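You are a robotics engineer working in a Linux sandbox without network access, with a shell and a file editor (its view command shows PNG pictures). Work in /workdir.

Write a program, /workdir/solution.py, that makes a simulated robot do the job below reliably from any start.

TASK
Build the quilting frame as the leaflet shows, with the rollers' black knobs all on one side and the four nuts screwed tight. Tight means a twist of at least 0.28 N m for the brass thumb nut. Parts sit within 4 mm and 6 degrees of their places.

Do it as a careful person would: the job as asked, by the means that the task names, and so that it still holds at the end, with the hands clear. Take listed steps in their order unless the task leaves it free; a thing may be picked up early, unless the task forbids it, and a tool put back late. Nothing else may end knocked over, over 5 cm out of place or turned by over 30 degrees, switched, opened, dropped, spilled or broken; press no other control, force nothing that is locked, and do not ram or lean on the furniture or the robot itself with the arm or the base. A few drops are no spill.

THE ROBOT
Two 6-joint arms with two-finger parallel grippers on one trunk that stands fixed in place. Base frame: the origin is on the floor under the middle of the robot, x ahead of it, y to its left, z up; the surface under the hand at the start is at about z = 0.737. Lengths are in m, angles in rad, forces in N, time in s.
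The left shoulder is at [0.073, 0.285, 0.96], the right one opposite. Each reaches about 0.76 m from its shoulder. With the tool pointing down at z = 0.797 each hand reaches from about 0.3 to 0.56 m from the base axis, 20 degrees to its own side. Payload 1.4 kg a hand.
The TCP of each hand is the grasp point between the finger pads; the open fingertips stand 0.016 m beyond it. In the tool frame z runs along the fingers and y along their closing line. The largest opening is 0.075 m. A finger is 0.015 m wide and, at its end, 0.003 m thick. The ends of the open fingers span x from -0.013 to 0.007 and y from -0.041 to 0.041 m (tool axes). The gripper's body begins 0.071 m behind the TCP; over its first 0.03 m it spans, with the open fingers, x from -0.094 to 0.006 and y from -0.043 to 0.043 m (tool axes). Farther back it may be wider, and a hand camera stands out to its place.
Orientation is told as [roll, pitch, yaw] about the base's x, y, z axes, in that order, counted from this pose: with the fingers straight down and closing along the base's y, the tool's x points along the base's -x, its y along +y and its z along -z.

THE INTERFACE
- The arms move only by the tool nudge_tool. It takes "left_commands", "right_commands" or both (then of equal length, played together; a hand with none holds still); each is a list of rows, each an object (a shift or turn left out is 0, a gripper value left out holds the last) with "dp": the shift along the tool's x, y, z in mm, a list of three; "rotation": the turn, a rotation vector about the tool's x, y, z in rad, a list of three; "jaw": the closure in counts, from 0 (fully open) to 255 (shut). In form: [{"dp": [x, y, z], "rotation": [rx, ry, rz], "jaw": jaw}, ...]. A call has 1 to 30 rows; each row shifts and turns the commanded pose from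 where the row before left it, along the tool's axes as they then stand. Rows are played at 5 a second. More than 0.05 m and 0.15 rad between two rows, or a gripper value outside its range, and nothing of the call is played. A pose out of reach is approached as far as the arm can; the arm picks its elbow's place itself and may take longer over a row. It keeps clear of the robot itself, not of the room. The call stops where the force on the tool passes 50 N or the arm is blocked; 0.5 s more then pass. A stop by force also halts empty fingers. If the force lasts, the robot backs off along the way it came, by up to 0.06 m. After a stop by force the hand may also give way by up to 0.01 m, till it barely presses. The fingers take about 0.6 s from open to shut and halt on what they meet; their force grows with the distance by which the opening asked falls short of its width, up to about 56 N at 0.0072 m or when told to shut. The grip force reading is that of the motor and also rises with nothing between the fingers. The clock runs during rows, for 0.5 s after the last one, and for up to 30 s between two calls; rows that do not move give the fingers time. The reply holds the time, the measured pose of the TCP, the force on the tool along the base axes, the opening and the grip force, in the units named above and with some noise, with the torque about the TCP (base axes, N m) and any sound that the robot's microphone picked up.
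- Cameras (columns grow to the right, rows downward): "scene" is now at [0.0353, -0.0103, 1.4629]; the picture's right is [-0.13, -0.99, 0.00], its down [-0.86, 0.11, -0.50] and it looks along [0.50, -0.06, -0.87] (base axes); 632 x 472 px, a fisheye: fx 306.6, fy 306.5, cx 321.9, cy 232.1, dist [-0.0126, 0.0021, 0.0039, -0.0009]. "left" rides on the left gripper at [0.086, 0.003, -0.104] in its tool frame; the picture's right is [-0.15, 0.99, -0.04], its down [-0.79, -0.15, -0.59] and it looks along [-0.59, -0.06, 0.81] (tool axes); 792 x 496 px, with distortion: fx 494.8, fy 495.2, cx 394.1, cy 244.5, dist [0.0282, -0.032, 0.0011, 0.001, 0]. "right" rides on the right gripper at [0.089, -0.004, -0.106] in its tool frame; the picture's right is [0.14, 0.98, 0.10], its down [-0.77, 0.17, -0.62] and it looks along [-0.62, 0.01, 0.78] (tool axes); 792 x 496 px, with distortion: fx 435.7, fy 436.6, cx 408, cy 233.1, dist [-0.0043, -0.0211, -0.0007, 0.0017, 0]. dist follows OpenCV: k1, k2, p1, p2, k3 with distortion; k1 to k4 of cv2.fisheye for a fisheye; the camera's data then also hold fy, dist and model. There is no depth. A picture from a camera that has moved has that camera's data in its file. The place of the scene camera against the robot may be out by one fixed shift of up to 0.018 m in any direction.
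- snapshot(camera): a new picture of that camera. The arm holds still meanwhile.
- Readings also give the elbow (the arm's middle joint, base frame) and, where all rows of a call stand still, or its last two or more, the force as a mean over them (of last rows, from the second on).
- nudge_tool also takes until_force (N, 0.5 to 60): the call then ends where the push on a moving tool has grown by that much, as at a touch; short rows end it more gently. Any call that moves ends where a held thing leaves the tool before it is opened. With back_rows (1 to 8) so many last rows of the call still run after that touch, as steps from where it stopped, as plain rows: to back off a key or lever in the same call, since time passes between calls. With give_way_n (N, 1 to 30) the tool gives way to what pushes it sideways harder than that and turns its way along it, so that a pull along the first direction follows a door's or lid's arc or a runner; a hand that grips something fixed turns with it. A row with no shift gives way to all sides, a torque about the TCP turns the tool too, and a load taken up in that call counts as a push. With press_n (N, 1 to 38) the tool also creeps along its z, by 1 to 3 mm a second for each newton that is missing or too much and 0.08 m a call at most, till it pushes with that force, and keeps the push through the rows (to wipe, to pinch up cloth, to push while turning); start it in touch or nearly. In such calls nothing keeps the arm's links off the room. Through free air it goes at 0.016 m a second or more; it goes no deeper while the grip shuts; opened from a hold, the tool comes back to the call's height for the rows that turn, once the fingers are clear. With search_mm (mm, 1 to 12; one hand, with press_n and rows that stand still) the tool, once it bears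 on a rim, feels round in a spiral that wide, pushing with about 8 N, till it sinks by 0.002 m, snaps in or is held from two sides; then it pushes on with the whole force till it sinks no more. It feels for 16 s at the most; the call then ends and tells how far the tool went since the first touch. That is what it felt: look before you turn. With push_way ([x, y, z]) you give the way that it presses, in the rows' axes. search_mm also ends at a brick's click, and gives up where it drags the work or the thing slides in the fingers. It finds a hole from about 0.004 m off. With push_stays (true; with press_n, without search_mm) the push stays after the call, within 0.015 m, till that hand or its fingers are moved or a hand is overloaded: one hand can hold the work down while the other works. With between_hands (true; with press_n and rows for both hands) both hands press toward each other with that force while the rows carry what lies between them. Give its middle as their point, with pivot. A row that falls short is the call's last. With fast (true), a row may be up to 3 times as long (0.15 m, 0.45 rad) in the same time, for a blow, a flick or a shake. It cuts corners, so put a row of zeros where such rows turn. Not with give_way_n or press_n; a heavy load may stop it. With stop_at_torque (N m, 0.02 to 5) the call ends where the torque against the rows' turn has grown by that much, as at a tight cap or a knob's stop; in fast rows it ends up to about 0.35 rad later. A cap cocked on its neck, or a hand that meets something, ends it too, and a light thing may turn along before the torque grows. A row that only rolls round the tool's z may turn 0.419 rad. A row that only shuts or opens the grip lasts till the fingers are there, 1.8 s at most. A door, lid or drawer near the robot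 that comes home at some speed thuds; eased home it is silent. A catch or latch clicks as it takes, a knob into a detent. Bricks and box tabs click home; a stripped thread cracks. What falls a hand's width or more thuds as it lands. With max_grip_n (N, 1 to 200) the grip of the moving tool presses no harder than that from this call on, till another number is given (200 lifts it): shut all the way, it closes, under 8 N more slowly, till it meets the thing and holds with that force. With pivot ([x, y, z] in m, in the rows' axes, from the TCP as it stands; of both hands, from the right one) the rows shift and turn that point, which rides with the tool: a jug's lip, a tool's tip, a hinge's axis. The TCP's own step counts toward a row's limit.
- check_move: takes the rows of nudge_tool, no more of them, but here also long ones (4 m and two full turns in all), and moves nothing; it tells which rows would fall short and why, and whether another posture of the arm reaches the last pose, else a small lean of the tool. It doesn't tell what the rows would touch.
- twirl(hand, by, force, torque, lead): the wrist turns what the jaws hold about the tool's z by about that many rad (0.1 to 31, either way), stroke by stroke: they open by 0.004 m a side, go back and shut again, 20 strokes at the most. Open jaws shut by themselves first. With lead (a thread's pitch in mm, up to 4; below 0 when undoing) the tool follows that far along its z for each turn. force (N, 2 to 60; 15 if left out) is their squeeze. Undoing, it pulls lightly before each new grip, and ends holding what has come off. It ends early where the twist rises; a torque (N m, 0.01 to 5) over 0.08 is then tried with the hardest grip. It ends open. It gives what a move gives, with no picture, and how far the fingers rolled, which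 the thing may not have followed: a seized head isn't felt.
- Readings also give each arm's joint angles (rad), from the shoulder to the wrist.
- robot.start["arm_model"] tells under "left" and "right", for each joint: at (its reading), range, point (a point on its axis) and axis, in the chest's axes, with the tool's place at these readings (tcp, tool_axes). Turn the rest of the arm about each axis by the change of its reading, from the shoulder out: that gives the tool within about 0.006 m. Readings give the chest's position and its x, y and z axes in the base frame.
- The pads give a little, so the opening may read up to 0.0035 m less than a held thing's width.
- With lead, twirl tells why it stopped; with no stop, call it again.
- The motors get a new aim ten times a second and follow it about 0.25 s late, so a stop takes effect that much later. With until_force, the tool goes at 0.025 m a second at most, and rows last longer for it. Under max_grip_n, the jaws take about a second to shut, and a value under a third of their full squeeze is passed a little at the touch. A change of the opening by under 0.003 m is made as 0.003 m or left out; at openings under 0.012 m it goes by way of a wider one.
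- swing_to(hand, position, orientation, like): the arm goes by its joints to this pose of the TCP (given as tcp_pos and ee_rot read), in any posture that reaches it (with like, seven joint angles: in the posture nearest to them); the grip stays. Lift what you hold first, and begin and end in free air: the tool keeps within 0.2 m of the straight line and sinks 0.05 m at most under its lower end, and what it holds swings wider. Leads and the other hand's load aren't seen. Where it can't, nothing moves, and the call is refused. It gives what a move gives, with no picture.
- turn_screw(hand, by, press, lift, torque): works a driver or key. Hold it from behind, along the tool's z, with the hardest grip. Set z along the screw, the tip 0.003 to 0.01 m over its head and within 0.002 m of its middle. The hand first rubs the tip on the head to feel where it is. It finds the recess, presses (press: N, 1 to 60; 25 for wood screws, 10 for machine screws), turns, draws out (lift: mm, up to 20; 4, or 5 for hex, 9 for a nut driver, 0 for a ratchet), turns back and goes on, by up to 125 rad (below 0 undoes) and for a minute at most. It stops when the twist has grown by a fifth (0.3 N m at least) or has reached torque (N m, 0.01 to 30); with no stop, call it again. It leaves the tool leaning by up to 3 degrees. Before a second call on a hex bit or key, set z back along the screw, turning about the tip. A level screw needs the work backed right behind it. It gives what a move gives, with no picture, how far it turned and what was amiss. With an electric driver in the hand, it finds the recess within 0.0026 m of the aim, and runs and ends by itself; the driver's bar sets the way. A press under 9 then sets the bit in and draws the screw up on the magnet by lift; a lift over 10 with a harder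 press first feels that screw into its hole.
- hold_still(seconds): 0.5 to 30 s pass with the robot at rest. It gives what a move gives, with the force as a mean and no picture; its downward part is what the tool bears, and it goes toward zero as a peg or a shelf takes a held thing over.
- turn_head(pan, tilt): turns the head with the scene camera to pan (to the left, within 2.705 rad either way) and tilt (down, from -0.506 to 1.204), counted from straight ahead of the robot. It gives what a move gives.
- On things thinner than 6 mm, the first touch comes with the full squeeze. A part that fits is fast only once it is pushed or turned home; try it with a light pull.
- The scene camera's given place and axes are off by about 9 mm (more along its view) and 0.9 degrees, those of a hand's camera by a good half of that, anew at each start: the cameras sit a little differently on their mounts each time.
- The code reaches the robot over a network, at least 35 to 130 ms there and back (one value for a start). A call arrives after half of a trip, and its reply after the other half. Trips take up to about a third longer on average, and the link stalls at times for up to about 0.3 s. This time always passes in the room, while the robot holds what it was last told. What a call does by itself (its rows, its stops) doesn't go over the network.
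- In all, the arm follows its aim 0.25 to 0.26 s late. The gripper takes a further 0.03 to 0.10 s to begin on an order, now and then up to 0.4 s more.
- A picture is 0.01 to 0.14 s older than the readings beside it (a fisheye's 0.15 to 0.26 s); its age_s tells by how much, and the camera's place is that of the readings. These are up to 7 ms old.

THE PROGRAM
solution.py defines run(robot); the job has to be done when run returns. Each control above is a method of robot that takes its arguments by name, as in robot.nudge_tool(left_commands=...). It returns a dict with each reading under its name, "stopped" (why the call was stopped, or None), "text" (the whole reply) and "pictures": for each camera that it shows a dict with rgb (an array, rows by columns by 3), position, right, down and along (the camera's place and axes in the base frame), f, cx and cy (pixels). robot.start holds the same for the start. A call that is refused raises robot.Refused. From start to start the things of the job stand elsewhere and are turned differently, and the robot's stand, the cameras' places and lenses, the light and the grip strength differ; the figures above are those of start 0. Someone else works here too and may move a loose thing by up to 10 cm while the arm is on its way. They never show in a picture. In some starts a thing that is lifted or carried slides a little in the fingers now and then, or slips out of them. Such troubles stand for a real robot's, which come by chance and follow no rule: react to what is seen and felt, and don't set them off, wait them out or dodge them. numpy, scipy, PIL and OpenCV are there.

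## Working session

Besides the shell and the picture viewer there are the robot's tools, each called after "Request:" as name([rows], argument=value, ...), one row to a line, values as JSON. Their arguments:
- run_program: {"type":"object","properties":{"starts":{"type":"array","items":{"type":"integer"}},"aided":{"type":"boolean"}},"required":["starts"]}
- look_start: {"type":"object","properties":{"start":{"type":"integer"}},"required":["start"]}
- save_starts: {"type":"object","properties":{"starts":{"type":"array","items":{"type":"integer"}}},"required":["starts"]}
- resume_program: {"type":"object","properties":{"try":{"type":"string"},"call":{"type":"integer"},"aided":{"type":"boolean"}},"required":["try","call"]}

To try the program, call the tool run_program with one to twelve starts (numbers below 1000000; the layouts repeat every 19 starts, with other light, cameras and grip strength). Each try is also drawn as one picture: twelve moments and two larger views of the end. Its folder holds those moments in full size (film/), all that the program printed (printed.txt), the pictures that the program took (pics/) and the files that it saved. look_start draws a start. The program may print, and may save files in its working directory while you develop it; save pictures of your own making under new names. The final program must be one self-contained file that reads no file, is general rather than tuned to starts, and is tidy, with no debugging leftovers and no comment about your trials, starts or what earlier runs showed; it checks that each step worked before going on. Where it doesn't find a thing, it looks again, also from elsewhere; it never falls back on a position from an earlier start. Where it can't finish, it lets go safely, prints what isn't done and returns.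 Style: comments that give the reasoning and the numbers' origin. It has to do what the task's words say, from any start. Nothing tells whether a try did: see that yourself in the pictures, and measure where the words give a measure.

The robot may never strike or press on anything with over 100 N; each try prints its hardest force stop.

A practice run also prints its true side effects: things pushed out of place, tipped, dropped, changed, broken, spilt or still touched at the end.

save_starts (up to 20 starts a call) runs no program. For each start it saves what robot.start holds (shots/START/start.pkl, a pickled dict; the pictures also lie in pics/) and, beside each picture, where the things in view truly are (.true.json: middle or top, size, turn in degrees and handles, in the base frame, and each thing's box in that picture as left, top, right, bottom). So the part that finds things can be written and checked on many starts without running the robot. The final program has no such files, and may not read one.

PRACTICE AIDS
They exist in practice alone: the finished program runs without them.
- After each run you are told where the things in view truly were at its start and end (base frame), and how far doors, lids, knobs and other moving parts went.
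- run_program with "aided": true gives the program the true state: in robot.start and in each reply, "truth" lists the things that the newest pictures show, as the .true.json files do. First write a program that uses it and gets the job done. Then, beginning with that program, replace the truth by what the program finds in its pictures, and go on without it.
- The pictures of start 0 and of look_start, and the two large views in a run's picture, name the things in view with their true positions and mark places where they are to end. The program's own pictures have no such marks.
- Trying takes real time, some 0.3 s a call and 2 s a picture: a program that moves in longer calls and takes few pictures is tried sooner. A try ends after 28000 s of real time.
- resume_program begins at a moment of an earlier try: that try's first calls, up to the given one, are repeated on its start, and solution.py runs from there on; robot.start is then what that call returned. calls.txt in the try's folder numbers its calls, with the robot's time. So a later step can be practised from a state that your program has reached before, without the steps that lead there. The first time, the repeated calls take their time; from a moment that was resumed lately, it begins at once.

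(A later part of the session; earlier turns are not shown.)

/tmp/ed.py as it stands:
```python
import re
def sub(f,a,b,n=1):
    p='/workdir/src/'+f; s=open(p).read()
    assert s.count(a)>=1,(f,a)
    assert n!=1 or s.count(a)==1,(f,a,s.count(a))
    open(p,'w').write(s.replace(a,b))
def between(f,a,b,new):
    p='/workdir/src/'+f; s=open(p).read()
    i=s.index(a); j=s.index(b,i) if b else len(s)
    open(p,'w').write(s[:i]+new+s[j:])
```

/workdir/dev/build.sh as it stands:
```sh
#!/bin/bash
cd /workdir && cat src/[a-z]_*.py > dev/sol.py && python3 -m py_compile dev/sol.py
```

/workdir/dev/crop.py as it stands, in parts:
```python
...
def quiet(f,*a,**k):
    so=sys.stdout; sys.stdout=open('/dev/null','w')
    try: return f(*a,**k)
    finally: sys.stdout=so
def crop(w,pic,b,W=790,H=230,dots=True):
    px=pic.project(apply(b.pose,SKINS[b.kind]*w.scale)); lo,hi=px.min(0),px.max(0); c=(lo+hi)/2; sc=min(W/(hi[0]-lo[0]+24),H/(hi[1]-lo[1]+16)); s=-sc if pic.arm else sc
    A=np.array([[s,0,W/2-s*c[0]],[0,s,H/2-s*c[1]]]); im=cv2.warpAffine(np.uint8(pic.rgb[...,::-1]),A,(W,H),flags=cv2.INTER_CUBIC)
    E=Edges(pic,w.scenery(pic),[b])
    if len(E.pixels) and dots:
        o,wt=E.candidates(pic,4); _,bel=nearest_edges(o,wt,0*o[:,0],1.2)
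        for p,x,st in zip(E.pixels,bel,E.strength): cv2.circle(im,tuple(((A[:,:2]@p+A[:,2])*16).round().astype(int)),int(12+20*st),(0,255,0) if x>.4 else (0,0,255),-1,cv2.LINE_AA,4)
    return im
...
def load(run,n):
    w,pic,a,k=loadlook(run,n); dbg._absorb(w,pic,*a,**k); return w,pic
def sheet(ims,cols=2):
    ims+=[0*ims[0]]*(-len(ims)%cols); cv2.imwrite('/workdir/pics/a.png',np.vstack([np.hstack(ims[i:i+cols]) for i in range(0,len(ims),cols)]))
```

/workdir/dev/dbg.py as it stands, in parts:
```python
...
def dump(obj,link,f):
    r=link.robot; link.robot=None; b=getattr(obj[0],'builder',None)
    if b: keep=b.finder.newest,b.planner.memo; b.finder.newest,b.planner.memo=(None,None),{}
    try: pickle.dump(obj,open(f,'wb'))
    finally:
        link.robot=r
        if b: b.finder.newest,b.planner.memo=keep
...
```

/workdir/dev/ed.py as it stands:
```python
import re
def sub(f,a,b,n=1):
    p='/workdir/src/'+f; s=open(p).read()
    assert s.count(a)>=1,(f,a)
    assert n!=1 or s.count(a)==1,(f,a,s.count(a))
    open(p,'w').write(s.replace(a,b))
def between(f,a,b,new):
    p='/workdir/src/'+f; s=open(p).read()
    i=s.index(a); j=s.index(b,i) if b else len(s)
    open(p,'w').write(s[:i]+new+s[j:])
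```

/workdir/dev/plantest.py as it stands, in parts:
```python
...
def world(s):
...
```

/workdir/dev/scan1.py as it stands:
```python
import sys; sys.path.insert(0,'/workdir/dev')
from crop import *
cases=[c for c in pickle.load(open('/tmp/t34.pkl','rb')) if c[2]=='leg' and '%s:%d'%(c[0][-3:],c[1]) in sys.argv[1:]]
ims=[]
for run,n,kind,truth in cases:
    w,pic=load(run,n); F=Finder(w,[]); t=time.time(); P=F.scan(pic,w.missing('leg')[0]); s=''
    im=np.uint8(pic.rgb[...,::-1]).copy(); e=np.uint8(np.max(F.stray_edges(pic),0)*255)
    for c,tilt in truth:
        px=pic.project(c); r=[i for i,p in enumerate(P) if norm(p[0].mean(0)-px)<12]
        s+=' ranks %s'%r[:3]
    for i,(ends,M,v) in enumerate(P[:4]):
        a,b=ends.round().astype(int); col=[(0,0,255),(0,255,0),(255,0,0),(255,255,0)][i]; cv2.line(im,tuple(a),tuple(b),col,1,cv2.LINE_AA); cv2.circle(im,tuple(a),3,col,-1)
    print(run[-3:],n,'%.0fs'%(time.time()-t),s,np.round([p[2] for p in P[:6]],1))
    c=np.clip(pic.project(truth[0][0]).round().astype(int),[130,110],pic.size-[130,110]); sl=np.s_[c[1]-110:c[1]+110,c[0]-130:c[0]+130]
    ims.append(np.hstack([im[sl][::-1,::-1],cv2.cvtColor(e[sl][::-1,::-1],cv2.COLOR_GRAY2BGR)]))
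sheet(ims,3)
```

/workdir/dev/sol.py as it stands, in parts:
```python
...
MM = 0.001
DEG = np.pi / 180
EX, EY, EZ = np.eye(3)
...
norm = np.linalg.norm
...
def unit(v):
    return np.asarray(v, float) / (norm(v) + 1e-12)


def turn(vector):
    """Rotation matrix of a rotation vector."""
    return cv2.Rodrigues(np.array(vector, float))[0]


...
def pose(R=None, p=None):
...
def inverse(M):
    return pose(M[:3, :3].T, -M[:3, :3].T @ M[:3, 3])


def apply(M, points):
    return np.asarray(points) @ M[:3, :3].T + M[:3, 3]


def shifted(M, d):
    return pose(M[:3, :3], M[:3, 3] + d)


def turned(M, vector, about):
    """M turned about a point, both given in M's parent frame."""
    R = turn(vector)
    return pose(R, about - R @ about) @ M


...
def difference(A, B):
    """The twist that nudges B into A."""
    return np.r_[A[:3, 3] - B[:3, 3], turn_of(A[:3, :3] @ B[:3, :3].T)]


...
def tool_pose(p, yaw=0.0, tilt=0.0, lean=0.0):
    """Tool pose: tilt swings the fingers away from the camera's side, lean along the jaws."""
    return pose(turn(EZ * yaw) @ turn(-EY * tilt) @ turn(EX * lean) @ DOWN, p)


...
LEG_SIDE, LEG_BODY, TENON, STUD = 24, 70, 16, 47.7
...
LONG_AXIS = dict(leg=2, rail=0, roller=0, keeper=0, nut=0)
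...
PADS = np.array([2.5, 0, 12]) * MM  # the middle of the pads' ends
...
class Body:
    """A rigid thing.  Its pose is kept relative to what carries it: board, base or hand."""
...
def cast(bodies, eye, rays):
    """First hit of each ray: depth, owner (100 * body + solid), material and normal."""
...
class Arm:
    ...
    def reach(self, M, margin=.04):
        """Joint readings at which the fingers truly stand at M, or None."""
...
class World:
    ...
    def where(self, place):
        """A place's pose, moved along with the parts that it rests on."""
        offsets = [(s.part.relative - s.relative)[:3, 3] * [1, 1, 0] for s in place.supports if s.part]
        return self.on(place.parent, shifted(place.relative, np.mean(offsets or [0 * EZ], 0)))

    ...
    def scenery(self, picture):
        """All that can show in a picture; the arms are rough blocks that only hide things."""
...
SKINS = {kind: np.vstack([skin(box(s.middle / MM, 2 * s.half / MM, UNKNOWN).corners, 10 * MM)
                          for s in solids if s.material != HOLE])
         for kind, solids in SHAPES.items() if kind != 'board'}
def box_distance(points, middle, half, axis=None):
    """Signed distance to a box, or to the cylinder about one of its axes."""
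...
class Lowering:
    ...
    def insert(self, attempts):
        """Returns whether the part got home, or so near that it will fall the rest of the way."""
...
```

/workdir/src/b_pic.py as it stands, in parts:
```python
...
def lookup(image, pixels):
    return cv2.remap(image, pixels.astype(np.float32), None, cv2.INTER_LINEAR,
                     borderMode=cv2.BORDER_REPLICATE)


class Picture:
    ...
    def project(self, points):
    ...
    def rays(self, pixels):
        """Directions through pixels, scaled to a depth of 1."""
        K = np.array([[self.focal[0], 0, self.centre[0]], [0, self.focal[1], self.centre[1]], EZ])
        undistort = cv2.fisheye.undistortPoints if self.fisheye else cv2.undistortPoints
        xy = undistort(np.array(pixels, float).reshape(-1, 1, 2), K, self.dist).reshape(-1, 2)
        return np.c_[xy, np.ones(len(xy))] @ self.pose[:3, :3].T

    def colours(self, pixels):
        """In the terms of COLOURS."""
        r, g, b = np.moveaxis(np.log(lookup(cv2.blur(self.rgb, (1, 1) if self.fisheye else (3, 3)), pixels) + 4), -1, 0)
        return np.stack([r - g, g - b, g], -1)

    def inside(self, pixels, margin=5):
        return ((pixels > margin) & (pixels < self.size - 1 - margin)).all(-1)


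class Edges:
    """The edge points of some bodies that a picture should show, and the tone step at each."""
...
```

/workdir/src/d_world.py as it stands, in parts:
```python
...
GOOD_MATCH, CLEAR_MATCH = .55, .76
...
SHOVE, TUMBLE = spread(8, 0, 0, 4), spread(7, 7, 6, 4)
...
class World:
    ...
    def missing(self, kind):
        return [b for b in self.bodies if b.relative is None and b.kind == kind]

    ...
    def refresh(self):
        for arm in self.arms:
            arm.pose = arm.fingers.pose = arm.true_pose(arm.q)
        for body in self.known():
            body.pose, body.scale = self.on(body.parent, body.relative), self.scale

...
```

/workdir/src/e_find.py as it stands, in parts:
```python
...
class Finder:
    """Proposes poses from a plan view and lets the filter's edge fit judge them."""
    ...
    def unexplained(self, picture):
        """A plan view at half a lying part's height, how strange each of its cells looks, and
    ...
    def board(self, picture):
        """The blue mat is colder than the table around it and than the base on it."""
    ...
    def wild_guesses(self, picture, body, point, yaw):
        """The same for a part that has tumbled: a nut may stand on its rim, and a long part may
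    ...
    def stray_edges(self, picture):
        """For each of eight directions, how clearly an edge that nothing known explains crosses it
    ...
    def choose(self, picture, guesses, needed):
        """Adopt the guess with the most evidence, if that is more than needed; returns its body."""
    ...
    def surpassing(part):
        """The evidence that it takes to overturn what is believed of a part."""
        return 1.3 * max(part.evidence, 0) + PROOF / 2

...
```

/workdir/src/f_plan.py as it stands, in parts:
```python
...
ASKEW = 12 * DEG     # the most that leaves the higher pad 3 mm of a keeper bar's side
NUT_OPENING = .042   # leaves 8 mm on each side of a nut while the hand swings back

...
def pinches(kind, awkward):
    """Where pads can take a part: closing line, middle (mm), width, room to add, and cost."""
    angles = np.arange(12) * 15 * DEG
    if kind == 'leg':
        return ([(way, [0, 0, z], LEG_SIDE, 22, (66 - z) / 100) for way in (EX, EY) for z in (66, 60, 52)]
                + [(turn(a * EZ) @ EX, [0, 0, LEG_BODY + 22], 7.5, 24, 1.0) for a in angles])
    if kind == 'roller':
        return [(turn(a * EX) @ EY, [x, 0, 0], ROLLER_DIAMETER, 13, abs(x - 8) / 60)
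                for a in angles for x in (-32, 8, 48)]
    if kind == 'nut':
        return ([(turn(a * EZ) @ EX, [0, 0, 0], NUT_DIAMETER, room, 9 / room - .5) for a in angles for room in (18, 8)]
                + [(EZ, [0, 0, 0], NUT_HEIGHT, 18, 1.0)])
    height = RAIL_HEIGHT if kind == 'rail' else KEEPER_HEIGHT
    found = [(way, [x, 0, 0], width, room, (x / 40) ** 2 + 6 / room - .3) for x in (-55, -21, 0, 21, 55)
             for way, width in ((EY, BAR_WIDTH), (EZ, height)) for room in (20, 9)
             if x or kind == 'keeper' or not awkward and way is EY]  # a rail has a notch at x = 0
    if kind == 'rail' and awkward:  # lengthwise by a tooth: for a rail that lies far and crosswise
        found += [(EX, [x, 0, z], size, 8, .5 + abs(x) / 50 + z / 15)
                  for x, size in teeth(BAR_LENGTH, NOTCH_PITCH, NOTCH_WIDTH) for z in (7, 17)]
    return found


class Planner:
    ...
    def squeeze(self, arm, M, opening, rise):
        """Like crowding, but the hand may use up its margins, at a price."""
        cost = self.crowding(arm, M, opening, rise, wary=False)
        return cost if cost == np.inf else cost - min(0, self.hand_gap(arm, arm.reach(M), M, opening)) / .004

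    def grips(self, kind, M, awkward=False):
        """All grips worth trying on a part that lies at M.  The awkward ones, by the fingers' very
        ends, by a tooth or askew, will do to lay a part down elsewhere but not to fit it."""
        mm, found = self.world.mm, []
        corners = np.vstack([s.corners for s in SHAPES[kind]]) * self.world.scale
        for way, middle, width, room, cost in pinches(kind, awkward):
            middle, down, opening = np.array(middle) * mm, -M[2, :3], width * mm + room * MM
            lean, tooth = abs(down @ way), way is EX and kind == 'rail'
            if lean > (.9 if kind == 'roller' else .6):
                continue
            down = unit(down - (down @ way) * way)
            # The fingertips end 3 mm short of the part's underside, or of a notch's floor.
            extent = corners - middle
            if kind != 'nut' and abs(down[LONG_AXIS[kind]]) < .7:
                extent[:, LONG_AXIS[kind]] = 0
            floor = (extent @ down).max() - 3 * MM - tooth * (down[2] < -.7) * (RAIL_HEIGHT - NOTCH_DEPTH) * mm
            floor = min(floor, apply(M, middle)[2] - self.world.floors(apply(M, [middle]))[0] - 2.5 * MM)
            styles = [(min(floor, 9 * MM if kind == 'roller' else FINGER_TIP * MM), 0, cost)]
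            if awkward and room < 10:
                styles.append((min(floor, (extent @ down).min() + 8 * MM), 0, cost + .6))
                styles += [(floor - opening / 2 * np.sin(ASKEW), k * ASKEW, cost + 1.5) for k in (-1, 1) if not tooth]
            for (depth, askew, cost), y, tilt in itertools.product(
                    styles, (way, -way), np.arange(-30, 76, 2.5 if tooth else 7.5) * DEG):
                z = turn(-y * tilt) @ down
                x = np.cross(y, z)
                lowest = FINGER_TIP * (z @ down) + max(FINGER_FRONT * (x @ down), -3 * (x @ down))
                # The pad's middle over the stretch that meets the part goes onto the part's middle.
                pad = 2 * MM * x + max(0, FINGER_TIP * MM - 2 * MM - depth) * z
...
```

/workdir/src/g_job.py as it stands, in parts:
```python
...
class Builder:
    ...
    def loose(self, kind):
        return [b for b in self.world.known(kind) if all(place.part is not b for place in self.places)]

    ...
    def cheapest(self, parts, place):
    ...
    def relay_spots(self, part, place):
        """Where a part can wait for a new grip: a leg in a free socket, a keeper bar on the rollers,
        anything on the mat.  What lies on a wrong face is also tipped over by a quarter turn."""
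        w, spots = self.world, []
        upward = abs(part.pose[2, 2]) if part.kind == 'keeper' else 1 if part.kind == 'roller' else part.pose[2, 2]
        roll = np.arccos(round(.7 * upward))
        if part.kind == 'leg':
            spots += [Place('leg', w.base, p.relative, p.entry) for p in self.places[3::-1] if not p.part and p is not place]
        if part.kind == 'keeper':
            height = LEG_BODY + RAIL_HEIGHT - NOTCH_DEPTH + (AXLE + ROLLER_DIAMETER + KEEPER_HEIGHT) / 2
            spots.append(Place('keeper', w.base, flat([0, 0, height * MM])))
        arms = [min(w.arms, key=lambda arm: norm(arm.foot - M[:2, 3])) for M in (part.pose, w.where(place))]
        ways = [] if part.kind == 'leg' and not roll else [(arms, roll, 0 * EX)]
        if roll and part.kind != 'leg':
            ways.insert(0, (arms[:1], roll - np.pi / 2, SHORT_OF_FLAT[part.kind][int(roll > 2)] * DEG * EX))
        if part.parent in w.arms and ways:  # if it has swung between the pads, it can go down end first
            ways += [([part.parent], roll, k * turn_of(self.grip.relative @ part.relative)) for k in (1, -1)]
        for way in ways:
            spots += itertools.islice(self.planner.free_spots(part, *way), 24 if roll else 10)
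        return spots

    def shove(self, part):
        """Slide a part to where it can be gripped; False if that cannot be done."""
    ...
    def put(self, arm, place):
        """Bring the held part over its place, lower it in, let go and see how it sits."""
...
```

View /workdir/pics/a.png

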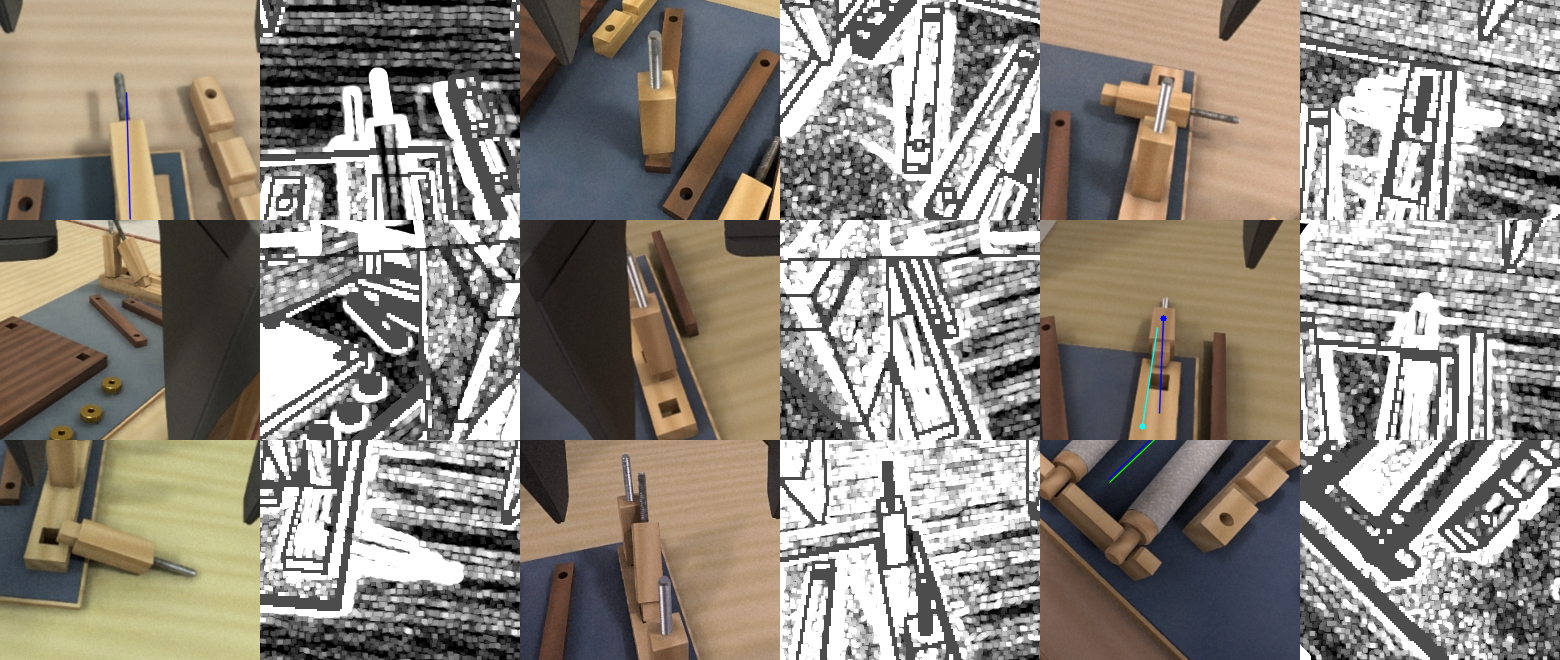

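```bash
cd /workdir && cat > /tmp/e3.py <<'E'
import sys; sys.path.insert(0,'/workdir/dev')
from ed import *
between('e_find.py','    def stray_edges(','    def choose(self, picture, guesses, needed):','''    def clues(self, picture):
        """What speaks for a leg at each pixel: for each of eight directions, an edge nearby that
        nothing known explains; then the colour of its wood, and of its stud."""
        smooth = cv2.GaussianBlur(picture.rgb, (0, 0), 1)
        down, right = np.gradient(smooth, axis=(0, 1))
        squared = ((right + 1j * down) ** 2).sum(2)  # its angle is twice the slope's
        slope, angle = np.float32(np.sqrt(abs(squared))), np.angle(squared) / 2
        pixels, across = np.mgrid[:picture.size[0], :picture.size[1]].T, np.stack([np.cos(angle), np.sin(angle)], -1)
        crest = slope >= np.maximum(lookup(slope, pixels + across), lookup(slope, pixels - across))
        _, owner, _, normal = cast(self.world.scenery(picture), picture.pose[:3, 3], picture.rays(pixels[::2, ::2]))
        faces = cv2.resize(np.float32(owner + normal @ [.1, .2, .4]).reshape(pixels[::2, ::2, 0].shape), picture.size)
        known = cv2.morphologyEx(faces, cv2.MORPH_GRADIENT, np.ones((3, 3))) > .05
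        clear = crest * np.clip((slope / (smooth.mean(2) + 30) - .025) / .06, 0, np.where(known, .4, 1))
        edges = [cv2.dilate(clear * np.clip(2.5 * np.cos(2 * angle - k * np.pi / 4) - 1.3, 0, 1), np.ones((5, 5))) - .3
                 for k in range(8)]
        warmth = (picture.colours(pixels) - self.mat_colours[picture.arm])[..., :2].sum(2)
        warm = np.clip((warmth - .35) / .2, 0, 1)
        return [*edges, warm - 1, -warm]

    def scan(self, picture, leg):
        """A leg that has fallen may lie, lean or stand anyhow, pale on pale.  So slide its outline
        in every attitude over the picture, tile by tile; returns the poses that fit best."""
        w, eye, half, found = self.world, picture.pose[:3, 3], 66, []
        maps = np.pad(np.float32(self.clues(picture)), [(0, 0), (half, half), (half, half)], constant_values=-.3)
        windows = np.lib.stride_tricks.sliding_window_view(maps, (2 * half,) * 2, (1, 2))[..., ::3, ::3]
        model, middle, spine = Body('leg'), leg.bounds[0] * w.scale, np.arange(0, LEG_BODY + STUD, 4)
        model.scale = w.scale
        for tile in np.mgrid[half:picture.size[0]:2 * half, half:picture.size[1]:2 * half].reshape(2, -1).T:
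            ray = picture.rays([tile])[0]
            point = eye + ray * (w.board.pose[2, 3] + .025 - eye[2]) / min(ray[2], -.1)
            if norm(point - eye) > .52 or box_distance(apply(inverse(w.board.pose), [point]), *w.board.bounds)[0] > .15:
                continue
            for tilt, yaw in itertools.product(np.arange(0, 117, 13) * DEG, np.arange(0, 360, 9) * DEG):
                height = max(0, np.cos(tilt)) * .05
                model.pose = pose(turn(yaw * EZ) @ turn(tilt * EY), point + ray / ray[2] * height) @ pose(p=-middle)
                edges = Edges(picture, [model], [model])
                layers = np.r_[np.round(np.arctan2(*edges.normals.T[::-1]) * 8 / np.pi) % 8, 8 + (spine > LEG_BODY)]
                pixels = np.vstack([edges.pixels, picture.project(apply(model.pose, np.outer(spine, EZ) * w.mm))])
                columns, rows = np.clip(pixels.round().astype(int), 0, picture.size).T
                score = windows[layers.astype(int), rows, columns].sum(0) / np.sqrt(len(rows))
                shift = 3 * np.array(np.unravel_index(score.argmax(), score.shape)[::-1]) - half
                swing = np.cross(unit(ray), unit(picture.rays([tile + shift])[0]))
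                found.append((-score.max(), turned(model.pose, swing, eye)))
        poses = []
        for value, M in sorted(found, key=by_cost)[:400]:
            ends = picture.project(apply(M, [0 * EZ, 2 * middle]))
            if all(abs(ends - other).max() > 10 for other, _, _ in poses):
                poses.append((ends, M, -value))
        return poses

''')
E
python /tmp/e3.py && bash dev/build.sh && sed -i 's/e=np.uint8(np.max(F.stray_edges(pic),0)\*255)/e=np.uint8((np.max(F.clues(pic)[:8],0)+.3)*255)/; s/F=Finder(w,\[\]);/F=Finder(w,[]); F.mat_colours=w.builder.finder.mat_colours; F.unexplained(pic);/' dev/scan1.py && python dev/scan1.py 209:306 211:235 212:185 217:57 218:217 218:358 224:53 226:180 227:212
```

```text
209 306 7s  ranks [0, 4, 5] [2.2 1.8 1.4 1.3 1.2 1.2]
211 235 8s  ranks [2, 4, 6] [2.4 2.1 2.  2.  1.8 1.7]
212 185 7s  ranks [0, 2, 3] [2.4 2.1 1.5 1.3 1.2 1.1]
217 57 6s  ranks [] [1.9 1.2 1.2 1.  1.  0.8]
218 217 11s  ranks [] [1.9 1.6 1.2 1.1 1.  1. ]
218 358 4s  ranks [12] [0.9 0.7 0.7 0.6 0.5 0.5]
224 53 7s  ranks [0, 2, 3] [2.6 1.7 1.7 1.5 1.2 1.1]
226 180 5s  ranks [0, 8, 10] ranks [1, 3, 4] [3.9 2.5 2.3 2.3 2.1 2. ]
227 212 8s  ranks [0, 2, 3] [3.6 2.3 1.9 1.6 1.4 1.3]
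```

View /workdir/pics/a.png

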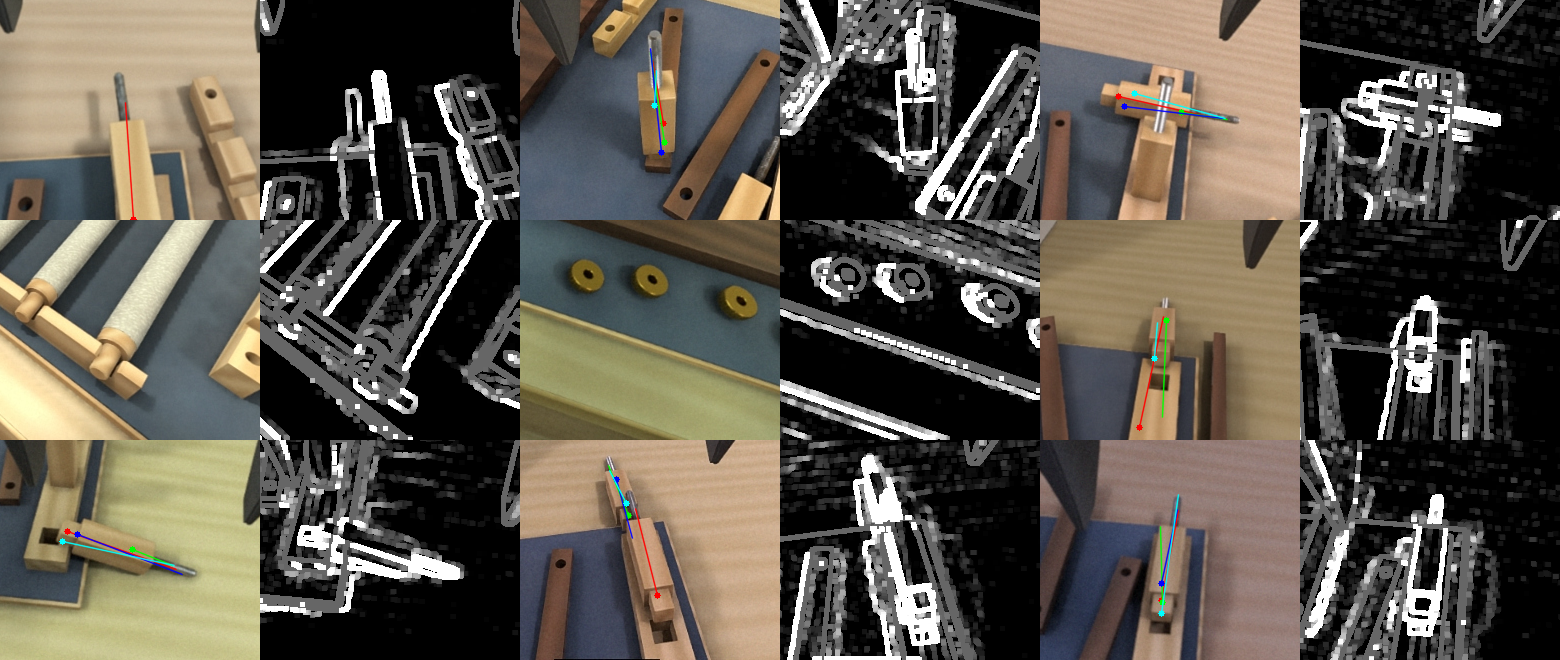

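```bash
cd /workdir && cat > /tmp/e4.py <<'E'
import sys; sys.path.insert(0,'/workdir/dev')
from ed import *
between('d_world.py','    def propped(','    def refresh(','''    def lifts(self, part, points):
        """How far each of a part's points has to rise to be above the ground and the low things on it."""
        eye = points.mean(0) + 5 * EZ
        depth = cast([b for b in self.known() if b is not part], eye, points - eye)[0]
        tops, floors = eye[2] + depth * (points[:, 2] - eye[2]), self.floors(points)
        return np.where(abs(tops - floors) < .045, tops, floors) - points[:, 2]

    def propped(self, part, M):
        """M raised and tilted till a long part there rests on the low things under it."""
        points = apply(M, SKINS[part.kind] * self.scale)
        axis, middle, lifts = M[:3, LONG_AXIS[part.kind]], points.mean(0), self.lifts(part, points)
        lift, slope = min(((lifts - (points - middle) @ axis * slope).max(), slope) for slope in np.arange(-.6, .61, .02))
        return shifted(turned(M, np.arctan(slope) * np.cross(axis, EZ), middle), lift * EZ)

''')
between('e_find.py','''        poses = []
        for value, M in sorted(found''','    def choose(self, picture, guesses, needed):','''        poses = []
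        for _, M in sorted(found, key=by_cost):
            if len(poses) < 12 and all(norm(difference(M, N) * [1, 1, 1, .04, .04, .04]) > .018 for N in poses):
                poses.append(M)
        for M in poses:  # down along the line of sight, till its core comes to rest
            ray, core = apply(M, middle) - eye, apply(M, SKINS['leg'] * [.3, .3, 1] * w.scale)
            for shift in np.outer(np.arange(.05, -.05, -.003), ray / ray[2]):
                if w.lifts(leg, core + shift).max() > -.009 * norm(M[:2, 2]):
                    break
            yield leg, shifted(M, shift), 1.3 * TUMBLE

''')
between('e_find.py','''                for body in [found] if found else bodies:''','    @staticmethod\n    def surpassing','''                for body in [found] if found else bodies:
                    if body.kind in tumbled and not (found and found.match > CLEAR_MATCH):
                        self.choose(picture, self.wild_guesses(picture, body, point, yaw),
                                    self.surpassing(found) if found else 1.3 * needed)

''')
E
python /tmp/e4.py && bash dev/build.sh && cat > dev/scan2.py <<'E'
import sys; sys.path.insert(0,'/workdir/dev')
from crop import *
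from multiprocessing import Pool
cases=[c for c in pickle.load(open('/tmp/t34.pkl','rb')) if c[2]=='leg' and not(c[0][-3:]=='216' and c[1]>100) and (len(sys.argv)<2 or '%s:%d'%(c[0][-3:],c[1]) in sys.argv[1:])]
def one(c):
    run,n,kind,truth=c
    w,pic=load(run,n); F=Finder(w,[]); F.mat_colours=w.builder.finder.mat_colours; F.unexplained(pic)
    truth=[(c,t) for c,t in truth if norm(c-pic.pose[:3,3])<.5 and pic.inside(pic.project(c),30)]
    if not truth: return
    b=w.missing('leg')[0]; f=quiet(F.choose,pic,F.scan(pic,b),4)
    if not f: return '%s:%d NONE %s'%(run[-3:],n,[t for _,t in truth]),None
    c,t=min(truth,key=lambda x:norm(x[0]-b.pose[:3,3])); e=(apply(b.pose,[0,0,.0508*w.scale])-c)*1000; te=np.arccos(b.pose[2,2])/DEG
    bad=norm(e)>12 or abs(te-t)>10; im=crop(w,pic,b,260,200); cv2.putText(im,'%s:%d'%(run[-3:],n),(5,15),0,.5,(0,255,255),1)
    return '%s:%d %s%.0fmm %d/%d m%.2f e%.0f'%(run[-3:],n,'BAD '*int(bad),norm(e),te,t,b.match,b.evidence),im if bad else None
R=[r for r in Pool(2).map(one,cases,1) if r]; print(*[r[0] for r in R],sep='; '); ims=[r[1] for r in R if r[1] is not None]
if ims: sheet(ims,6)
E
time python dev/scan2.py
```

```text
209:54 7mm 110/110 m0.82 e29; 209:126 2mm 99/100 m0.77 e20; 209:193 2mm 109/110 m0.78 e32; 209:306 6mm 92/90 m0.85 e17; 209:308 3mm 90/90 m0.82 e24; 211:49 7mm 90/90 m0.88 e24; 211:162 BAD 59mm 80/0 m0.71 e7; 211:235 8mm 3/0 m0.84 e21; 211:237 7mm 0/0 m0.86 e19; 211:297 7mm 0/0 m0.86 e21; 211:313 7mm 0/0 m0.86 e23; 212:56 6mm 92/90 m0.82 e36; 212:185 3mm 94/90 m0.88 e21; 212:246 2mm 90/90 m0.86 e42; 213:184 1mm 89/90 m0.80 e19; 213:249 3mm 82/83 m0.78 e14; 213:251 8mm 81/83 m0.80 e14; 216:51 3mm 62/63 m0.86 e29; 217:149 3mm 83/83 m0.80 e17; 218:67 5mm 88/90 m0.85 e21; 218:92 5mm 92/90 m0.82 e22; 218:212 8mm 0/0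 m0.84 e16; 218:297 5mm 103/101 m0.76 e18; 218:358 BAD 27mm 99/106 m0.60 e13; 218:378 BAD 28mm 96/106 m0.61 e6; 221:54 BAD 456mm 74/0 m0.62 e5; 221:258 6mm 108/110 m0.82 e27; 221:339 5mm 109/110 m0.81 e26; 221:417 4mm 105/105 m0.83 e29; 223:48 9mm 2/0 m0.87 e21; 223:169 BAD 19mm 15/0 m0.81 e14; 223:244 1mm 80/83 m0.85 e22; 224:53 4mm 105/106 m0.79 e24; 224:187 4mm 91/90 m0.80 e17; 224:264 2mm 90/90 m0.81 e15; 226:48 BAD 36mm 3/42 m0.76 e15; 226:180 10mm 90/90 m0.87 e34; 227:60 3mm 106/106 m0.79 e31; 227:136 5mm 1/0 m0.82 e17; 227:212 5mm 91/90 m0.87 e30
real	3m33.891s
user	6m51.501s
sys	0m0.887s
```

```bash
cd /workdir && cat > /tmp/e5.py <<'E'
import sys; sys.path.insert(0,'/workdir/dev')
from ed import *
between('f_plan.py',"    if kind == 'leg':\n        return ([(way","    if kind == 'roller':\n        return [(turn(a * EX)",'''    if kind == 'leg':
        found = ([(way, [0, 0, z], LEG_SIDE, 22, (66 - z) / 100) for way in (EX, EY) for z in (66, 60, 52)]
                 + [(turn(a * EZ) @ EX, [0, 0, LEG_BODY + 22], 7.5, 24, 1.0) for a in angles])
        if awkward:  # for one that has fallen among other things
            found += [(way, [0, 0, z], LEG_SIDE if z > 0 else TENON, 9, 1.2 - z / 80) for way in (EX, EY) for z in (56, 35, 12, -9)]
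            found += [(turn(a * EZ) @ EX, [0, 0, LEG_BODY + z], 7.5, 9, 1.5 + z / 40) for a in angles for z in (12, 24, 36)]
        return found
''')
sub('f_plan.py','''            if lean > (.9 if kind == 'roller' else .6):''','''            if lean > (.9 if kind == 'roller' or width < 8 else .6):  # round things can be taken aslant''')
sub('f_plan.py','''                styles.append((min(floor, (extent @ down).min() + 8 * MM), 0, cost + .6))''','''                top = -width / 2 * mm if kind == 'leg' else (extent @ down).min()
                styles.append((min(floor, top + 8 * MM), 0, cost + .6))''')
sub('f_plan.py','''        for way, middle, width, room, cost in pinches(kind, awkward):''','''        awkward &= kind != 'leg' or M[2, 2] < UPRIGHT
        for way, middle, width, room, cost in pinches(kind, awkward):''')
sub('f_plan.py','''NUT_OPENING = .042 ''','''UPRIGHT = .99        # cosine of the most that a leg can lean in a hole
NUT_OPENING = .042 ''')
sub('g_job.py','''        if part.kind == 'leg':
            spots +=''','''        if part.kind == 'leg':
            roll = np.pi / 2 * (upward < UPRIGHT)
            spots +=''')
E
python /tmp/e5.py && bash dev/build.sh && cat > dev/plan2.py <<'E'
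import sys; sys.path.insert(0,'/workdir/dev')
from crop import *
from multiprocessing import Pool
cases=[c for c in pickle.load(open('/tmp/t34.pkl','rb')) if c[2]=='leg' and '%s:%d'%(c[0][-3:],c[1]) in sys.argv[1:]]
def one(c):
    run,n,kind,truth=c; f='/tmp/leg_%s_%d.pkl'%(run,n)
    if not os.path.exists(f):
        w,pic=load(run,n); F=w.builder.finder; F.unexplained(pic); b=w.missing('leg')[0]; quiet(F.choose,pic,F.scan(pic,b),4); pickle.dump((w,b),open(f,'wb'))
    w,b=pickle.load(open(f,'rb')); B=w.builder
    for a in w.arms: a.q=a.reach(tool_pose([.25,.5*a.side,.99],.8*a.side))
    for leg,p in zip([l for l in B.loose('leg') if l is not b],[p for p in B.places[:3] if not p.part]): w.put(leg,w.base,w.where(p),np.zeros(6)); p.part=leg
    w.refresh(); B.planner.memo.clear(); t=time.time(); place=B.places[3]; plan=B.cheapest([b],place)
    s='%s:%d %s axis %s '%(run[-3:],n,(b.pose[:3,3]*1000).round(),(b.pose[:3,2]*100).round())
    if plan:
        arm,g,target,_=plan; M=b.pose@g.relative
        s+='%s %s tilt %.0f w%.0f o%.0f z%.0f askew %d crowd %.1f'%(arm.name,'direct' if target is place else 'relay',np.arccos(-M[2,2])/DEG,g.width*1000,g.opening*1000,apply(g.relative,PADS)[2]*1000,g.askew>0,B.planner.squeeze(arm,M,g.opening,.025))
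    else:
        p=B.planner.shove(b); s+='SHOVE %s'%(p[3]*1000) if p else 'NO WAY'
    return s+' %.0fs'%(time.time()-t)
print(*Pool(2).map(one,cases,1),sep='\n')
E
time python dev/plan2.py 209:54 209:126 209:306 211:49 211:235 212:56 212:185 213:184 213:249 216:51 217:149 218:212 218:297 218:358 221:258 223:244 224:53 226:180 227:60 227:212
```

```text
209:54 [ 462. -388.  782.] axis [ 94.  -5. -34.] right relay tilt 30 w23 o45 z60 askew 0 crowd 0.0 29s
209:126 [ 354. -294.  769.] axis [-20.  97. -16.] right direct tilt 30 w23 o45 z60 askew 0 crowd 0.0 1s
209:306 [ 424. -382.  783.] axis [100.   1.  -4.] right relay tilt 15 w23 o45 z64 askew 0 crowd 0.0 33s
211:49 [ 359. -264.  756.] axis [ 97. -23.  -1.] right relay tilt 30 w23 o32 z14 askew 0 crowd 0.5 29s
211:235 [ 434. -202.  771.] axis [ -5.  -2. 100.] right direct tilt 15 w23 o45 z52 askew 0 crowd 0.1 1s
212:56 [ 364. -371.  763.] axis [ 65. -76.  -5.] right direct tilt 15 w23 o45 z61 askew 0 crowd 0.0 1s
212:185 [ 498. -279.  793.] axis [   5. -100.   -8.] right direct tilt 23 w23 o45 z61 askew 0 crowd 0.0 1s
213:184 [ 507. -352.  763.] axis [-100.   -0.    1.] right direct tilt 23 w7 o31 z84 askew 0 crowd 0.0 1s
213:249 [ 588. -345.  769.] axis [-97. -20.  12.] right direct tilt 25 w7 o31 z83 askew 0 crowd 0.0 1s
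216:51 [ 333. -215.  751.] axis [  2. -89.  46.] right direct tilt 8 w22 o44 z61 askew 0 crowd 0.0 1s
217:149 [ 609. -292.  766.] axis [ -3. -99.  12.] right direct tilt 29 w7 o31 z85 askew 0 crowd 0.0 0s
218:212 [ 440. -276.  785.] axis [ -0.   1. 100.] right direct tilt 23 w23 o45 z52 askew 0 crowd 0.1 1s
218:297 [ 439. -245.  782.] axis [ 10.  97. -24.] right relay tilt 1 w23 o45 z64 askew 0 crowd 0.0 25s
218:358 [ 598. -273.  786.] axis [ 99.   1. -16.] right relay tilt 38 w23 o45 z66 askew 0 crowd 0.0 20s
221:258 [ 471. -323.  777.] axis [  5. -95. -32.] right relay tilt 15 w23 o45 z63 askew 0 crowd 0.0 11s
223:244 [ 483. -237.  766.] axis [  1. -99.  17.] right direct tilt 23 w23 o45 z60 askew 0 crowd 0.0 1s
224:53 [ 399. -283.  770.] axis [-10. -96. -26.] right direct tilt 30 w23 o45 z60 askew 0 crowd 0.0 2s
226:180 [ 582. -348.  785.] axis [99. 12. -1.] right relay tilt 38 w24 o46 z69 askew 0 crowd 0.0 20s
227:60 [ 266. -334.  774.] axis [-35. -89. -29.] right relay tilt 15 w22 o44 z61 askew 0 crowd 0.0 33s
227:212 [ 411. -328.  779.] axis [ 99. -11.  -2.] right relay tilt 15 w22 o44 z62 askew 0 crowd 0.0 20s
real	3m40.439s
user	7m3.372s
sys	0m0.514s
```

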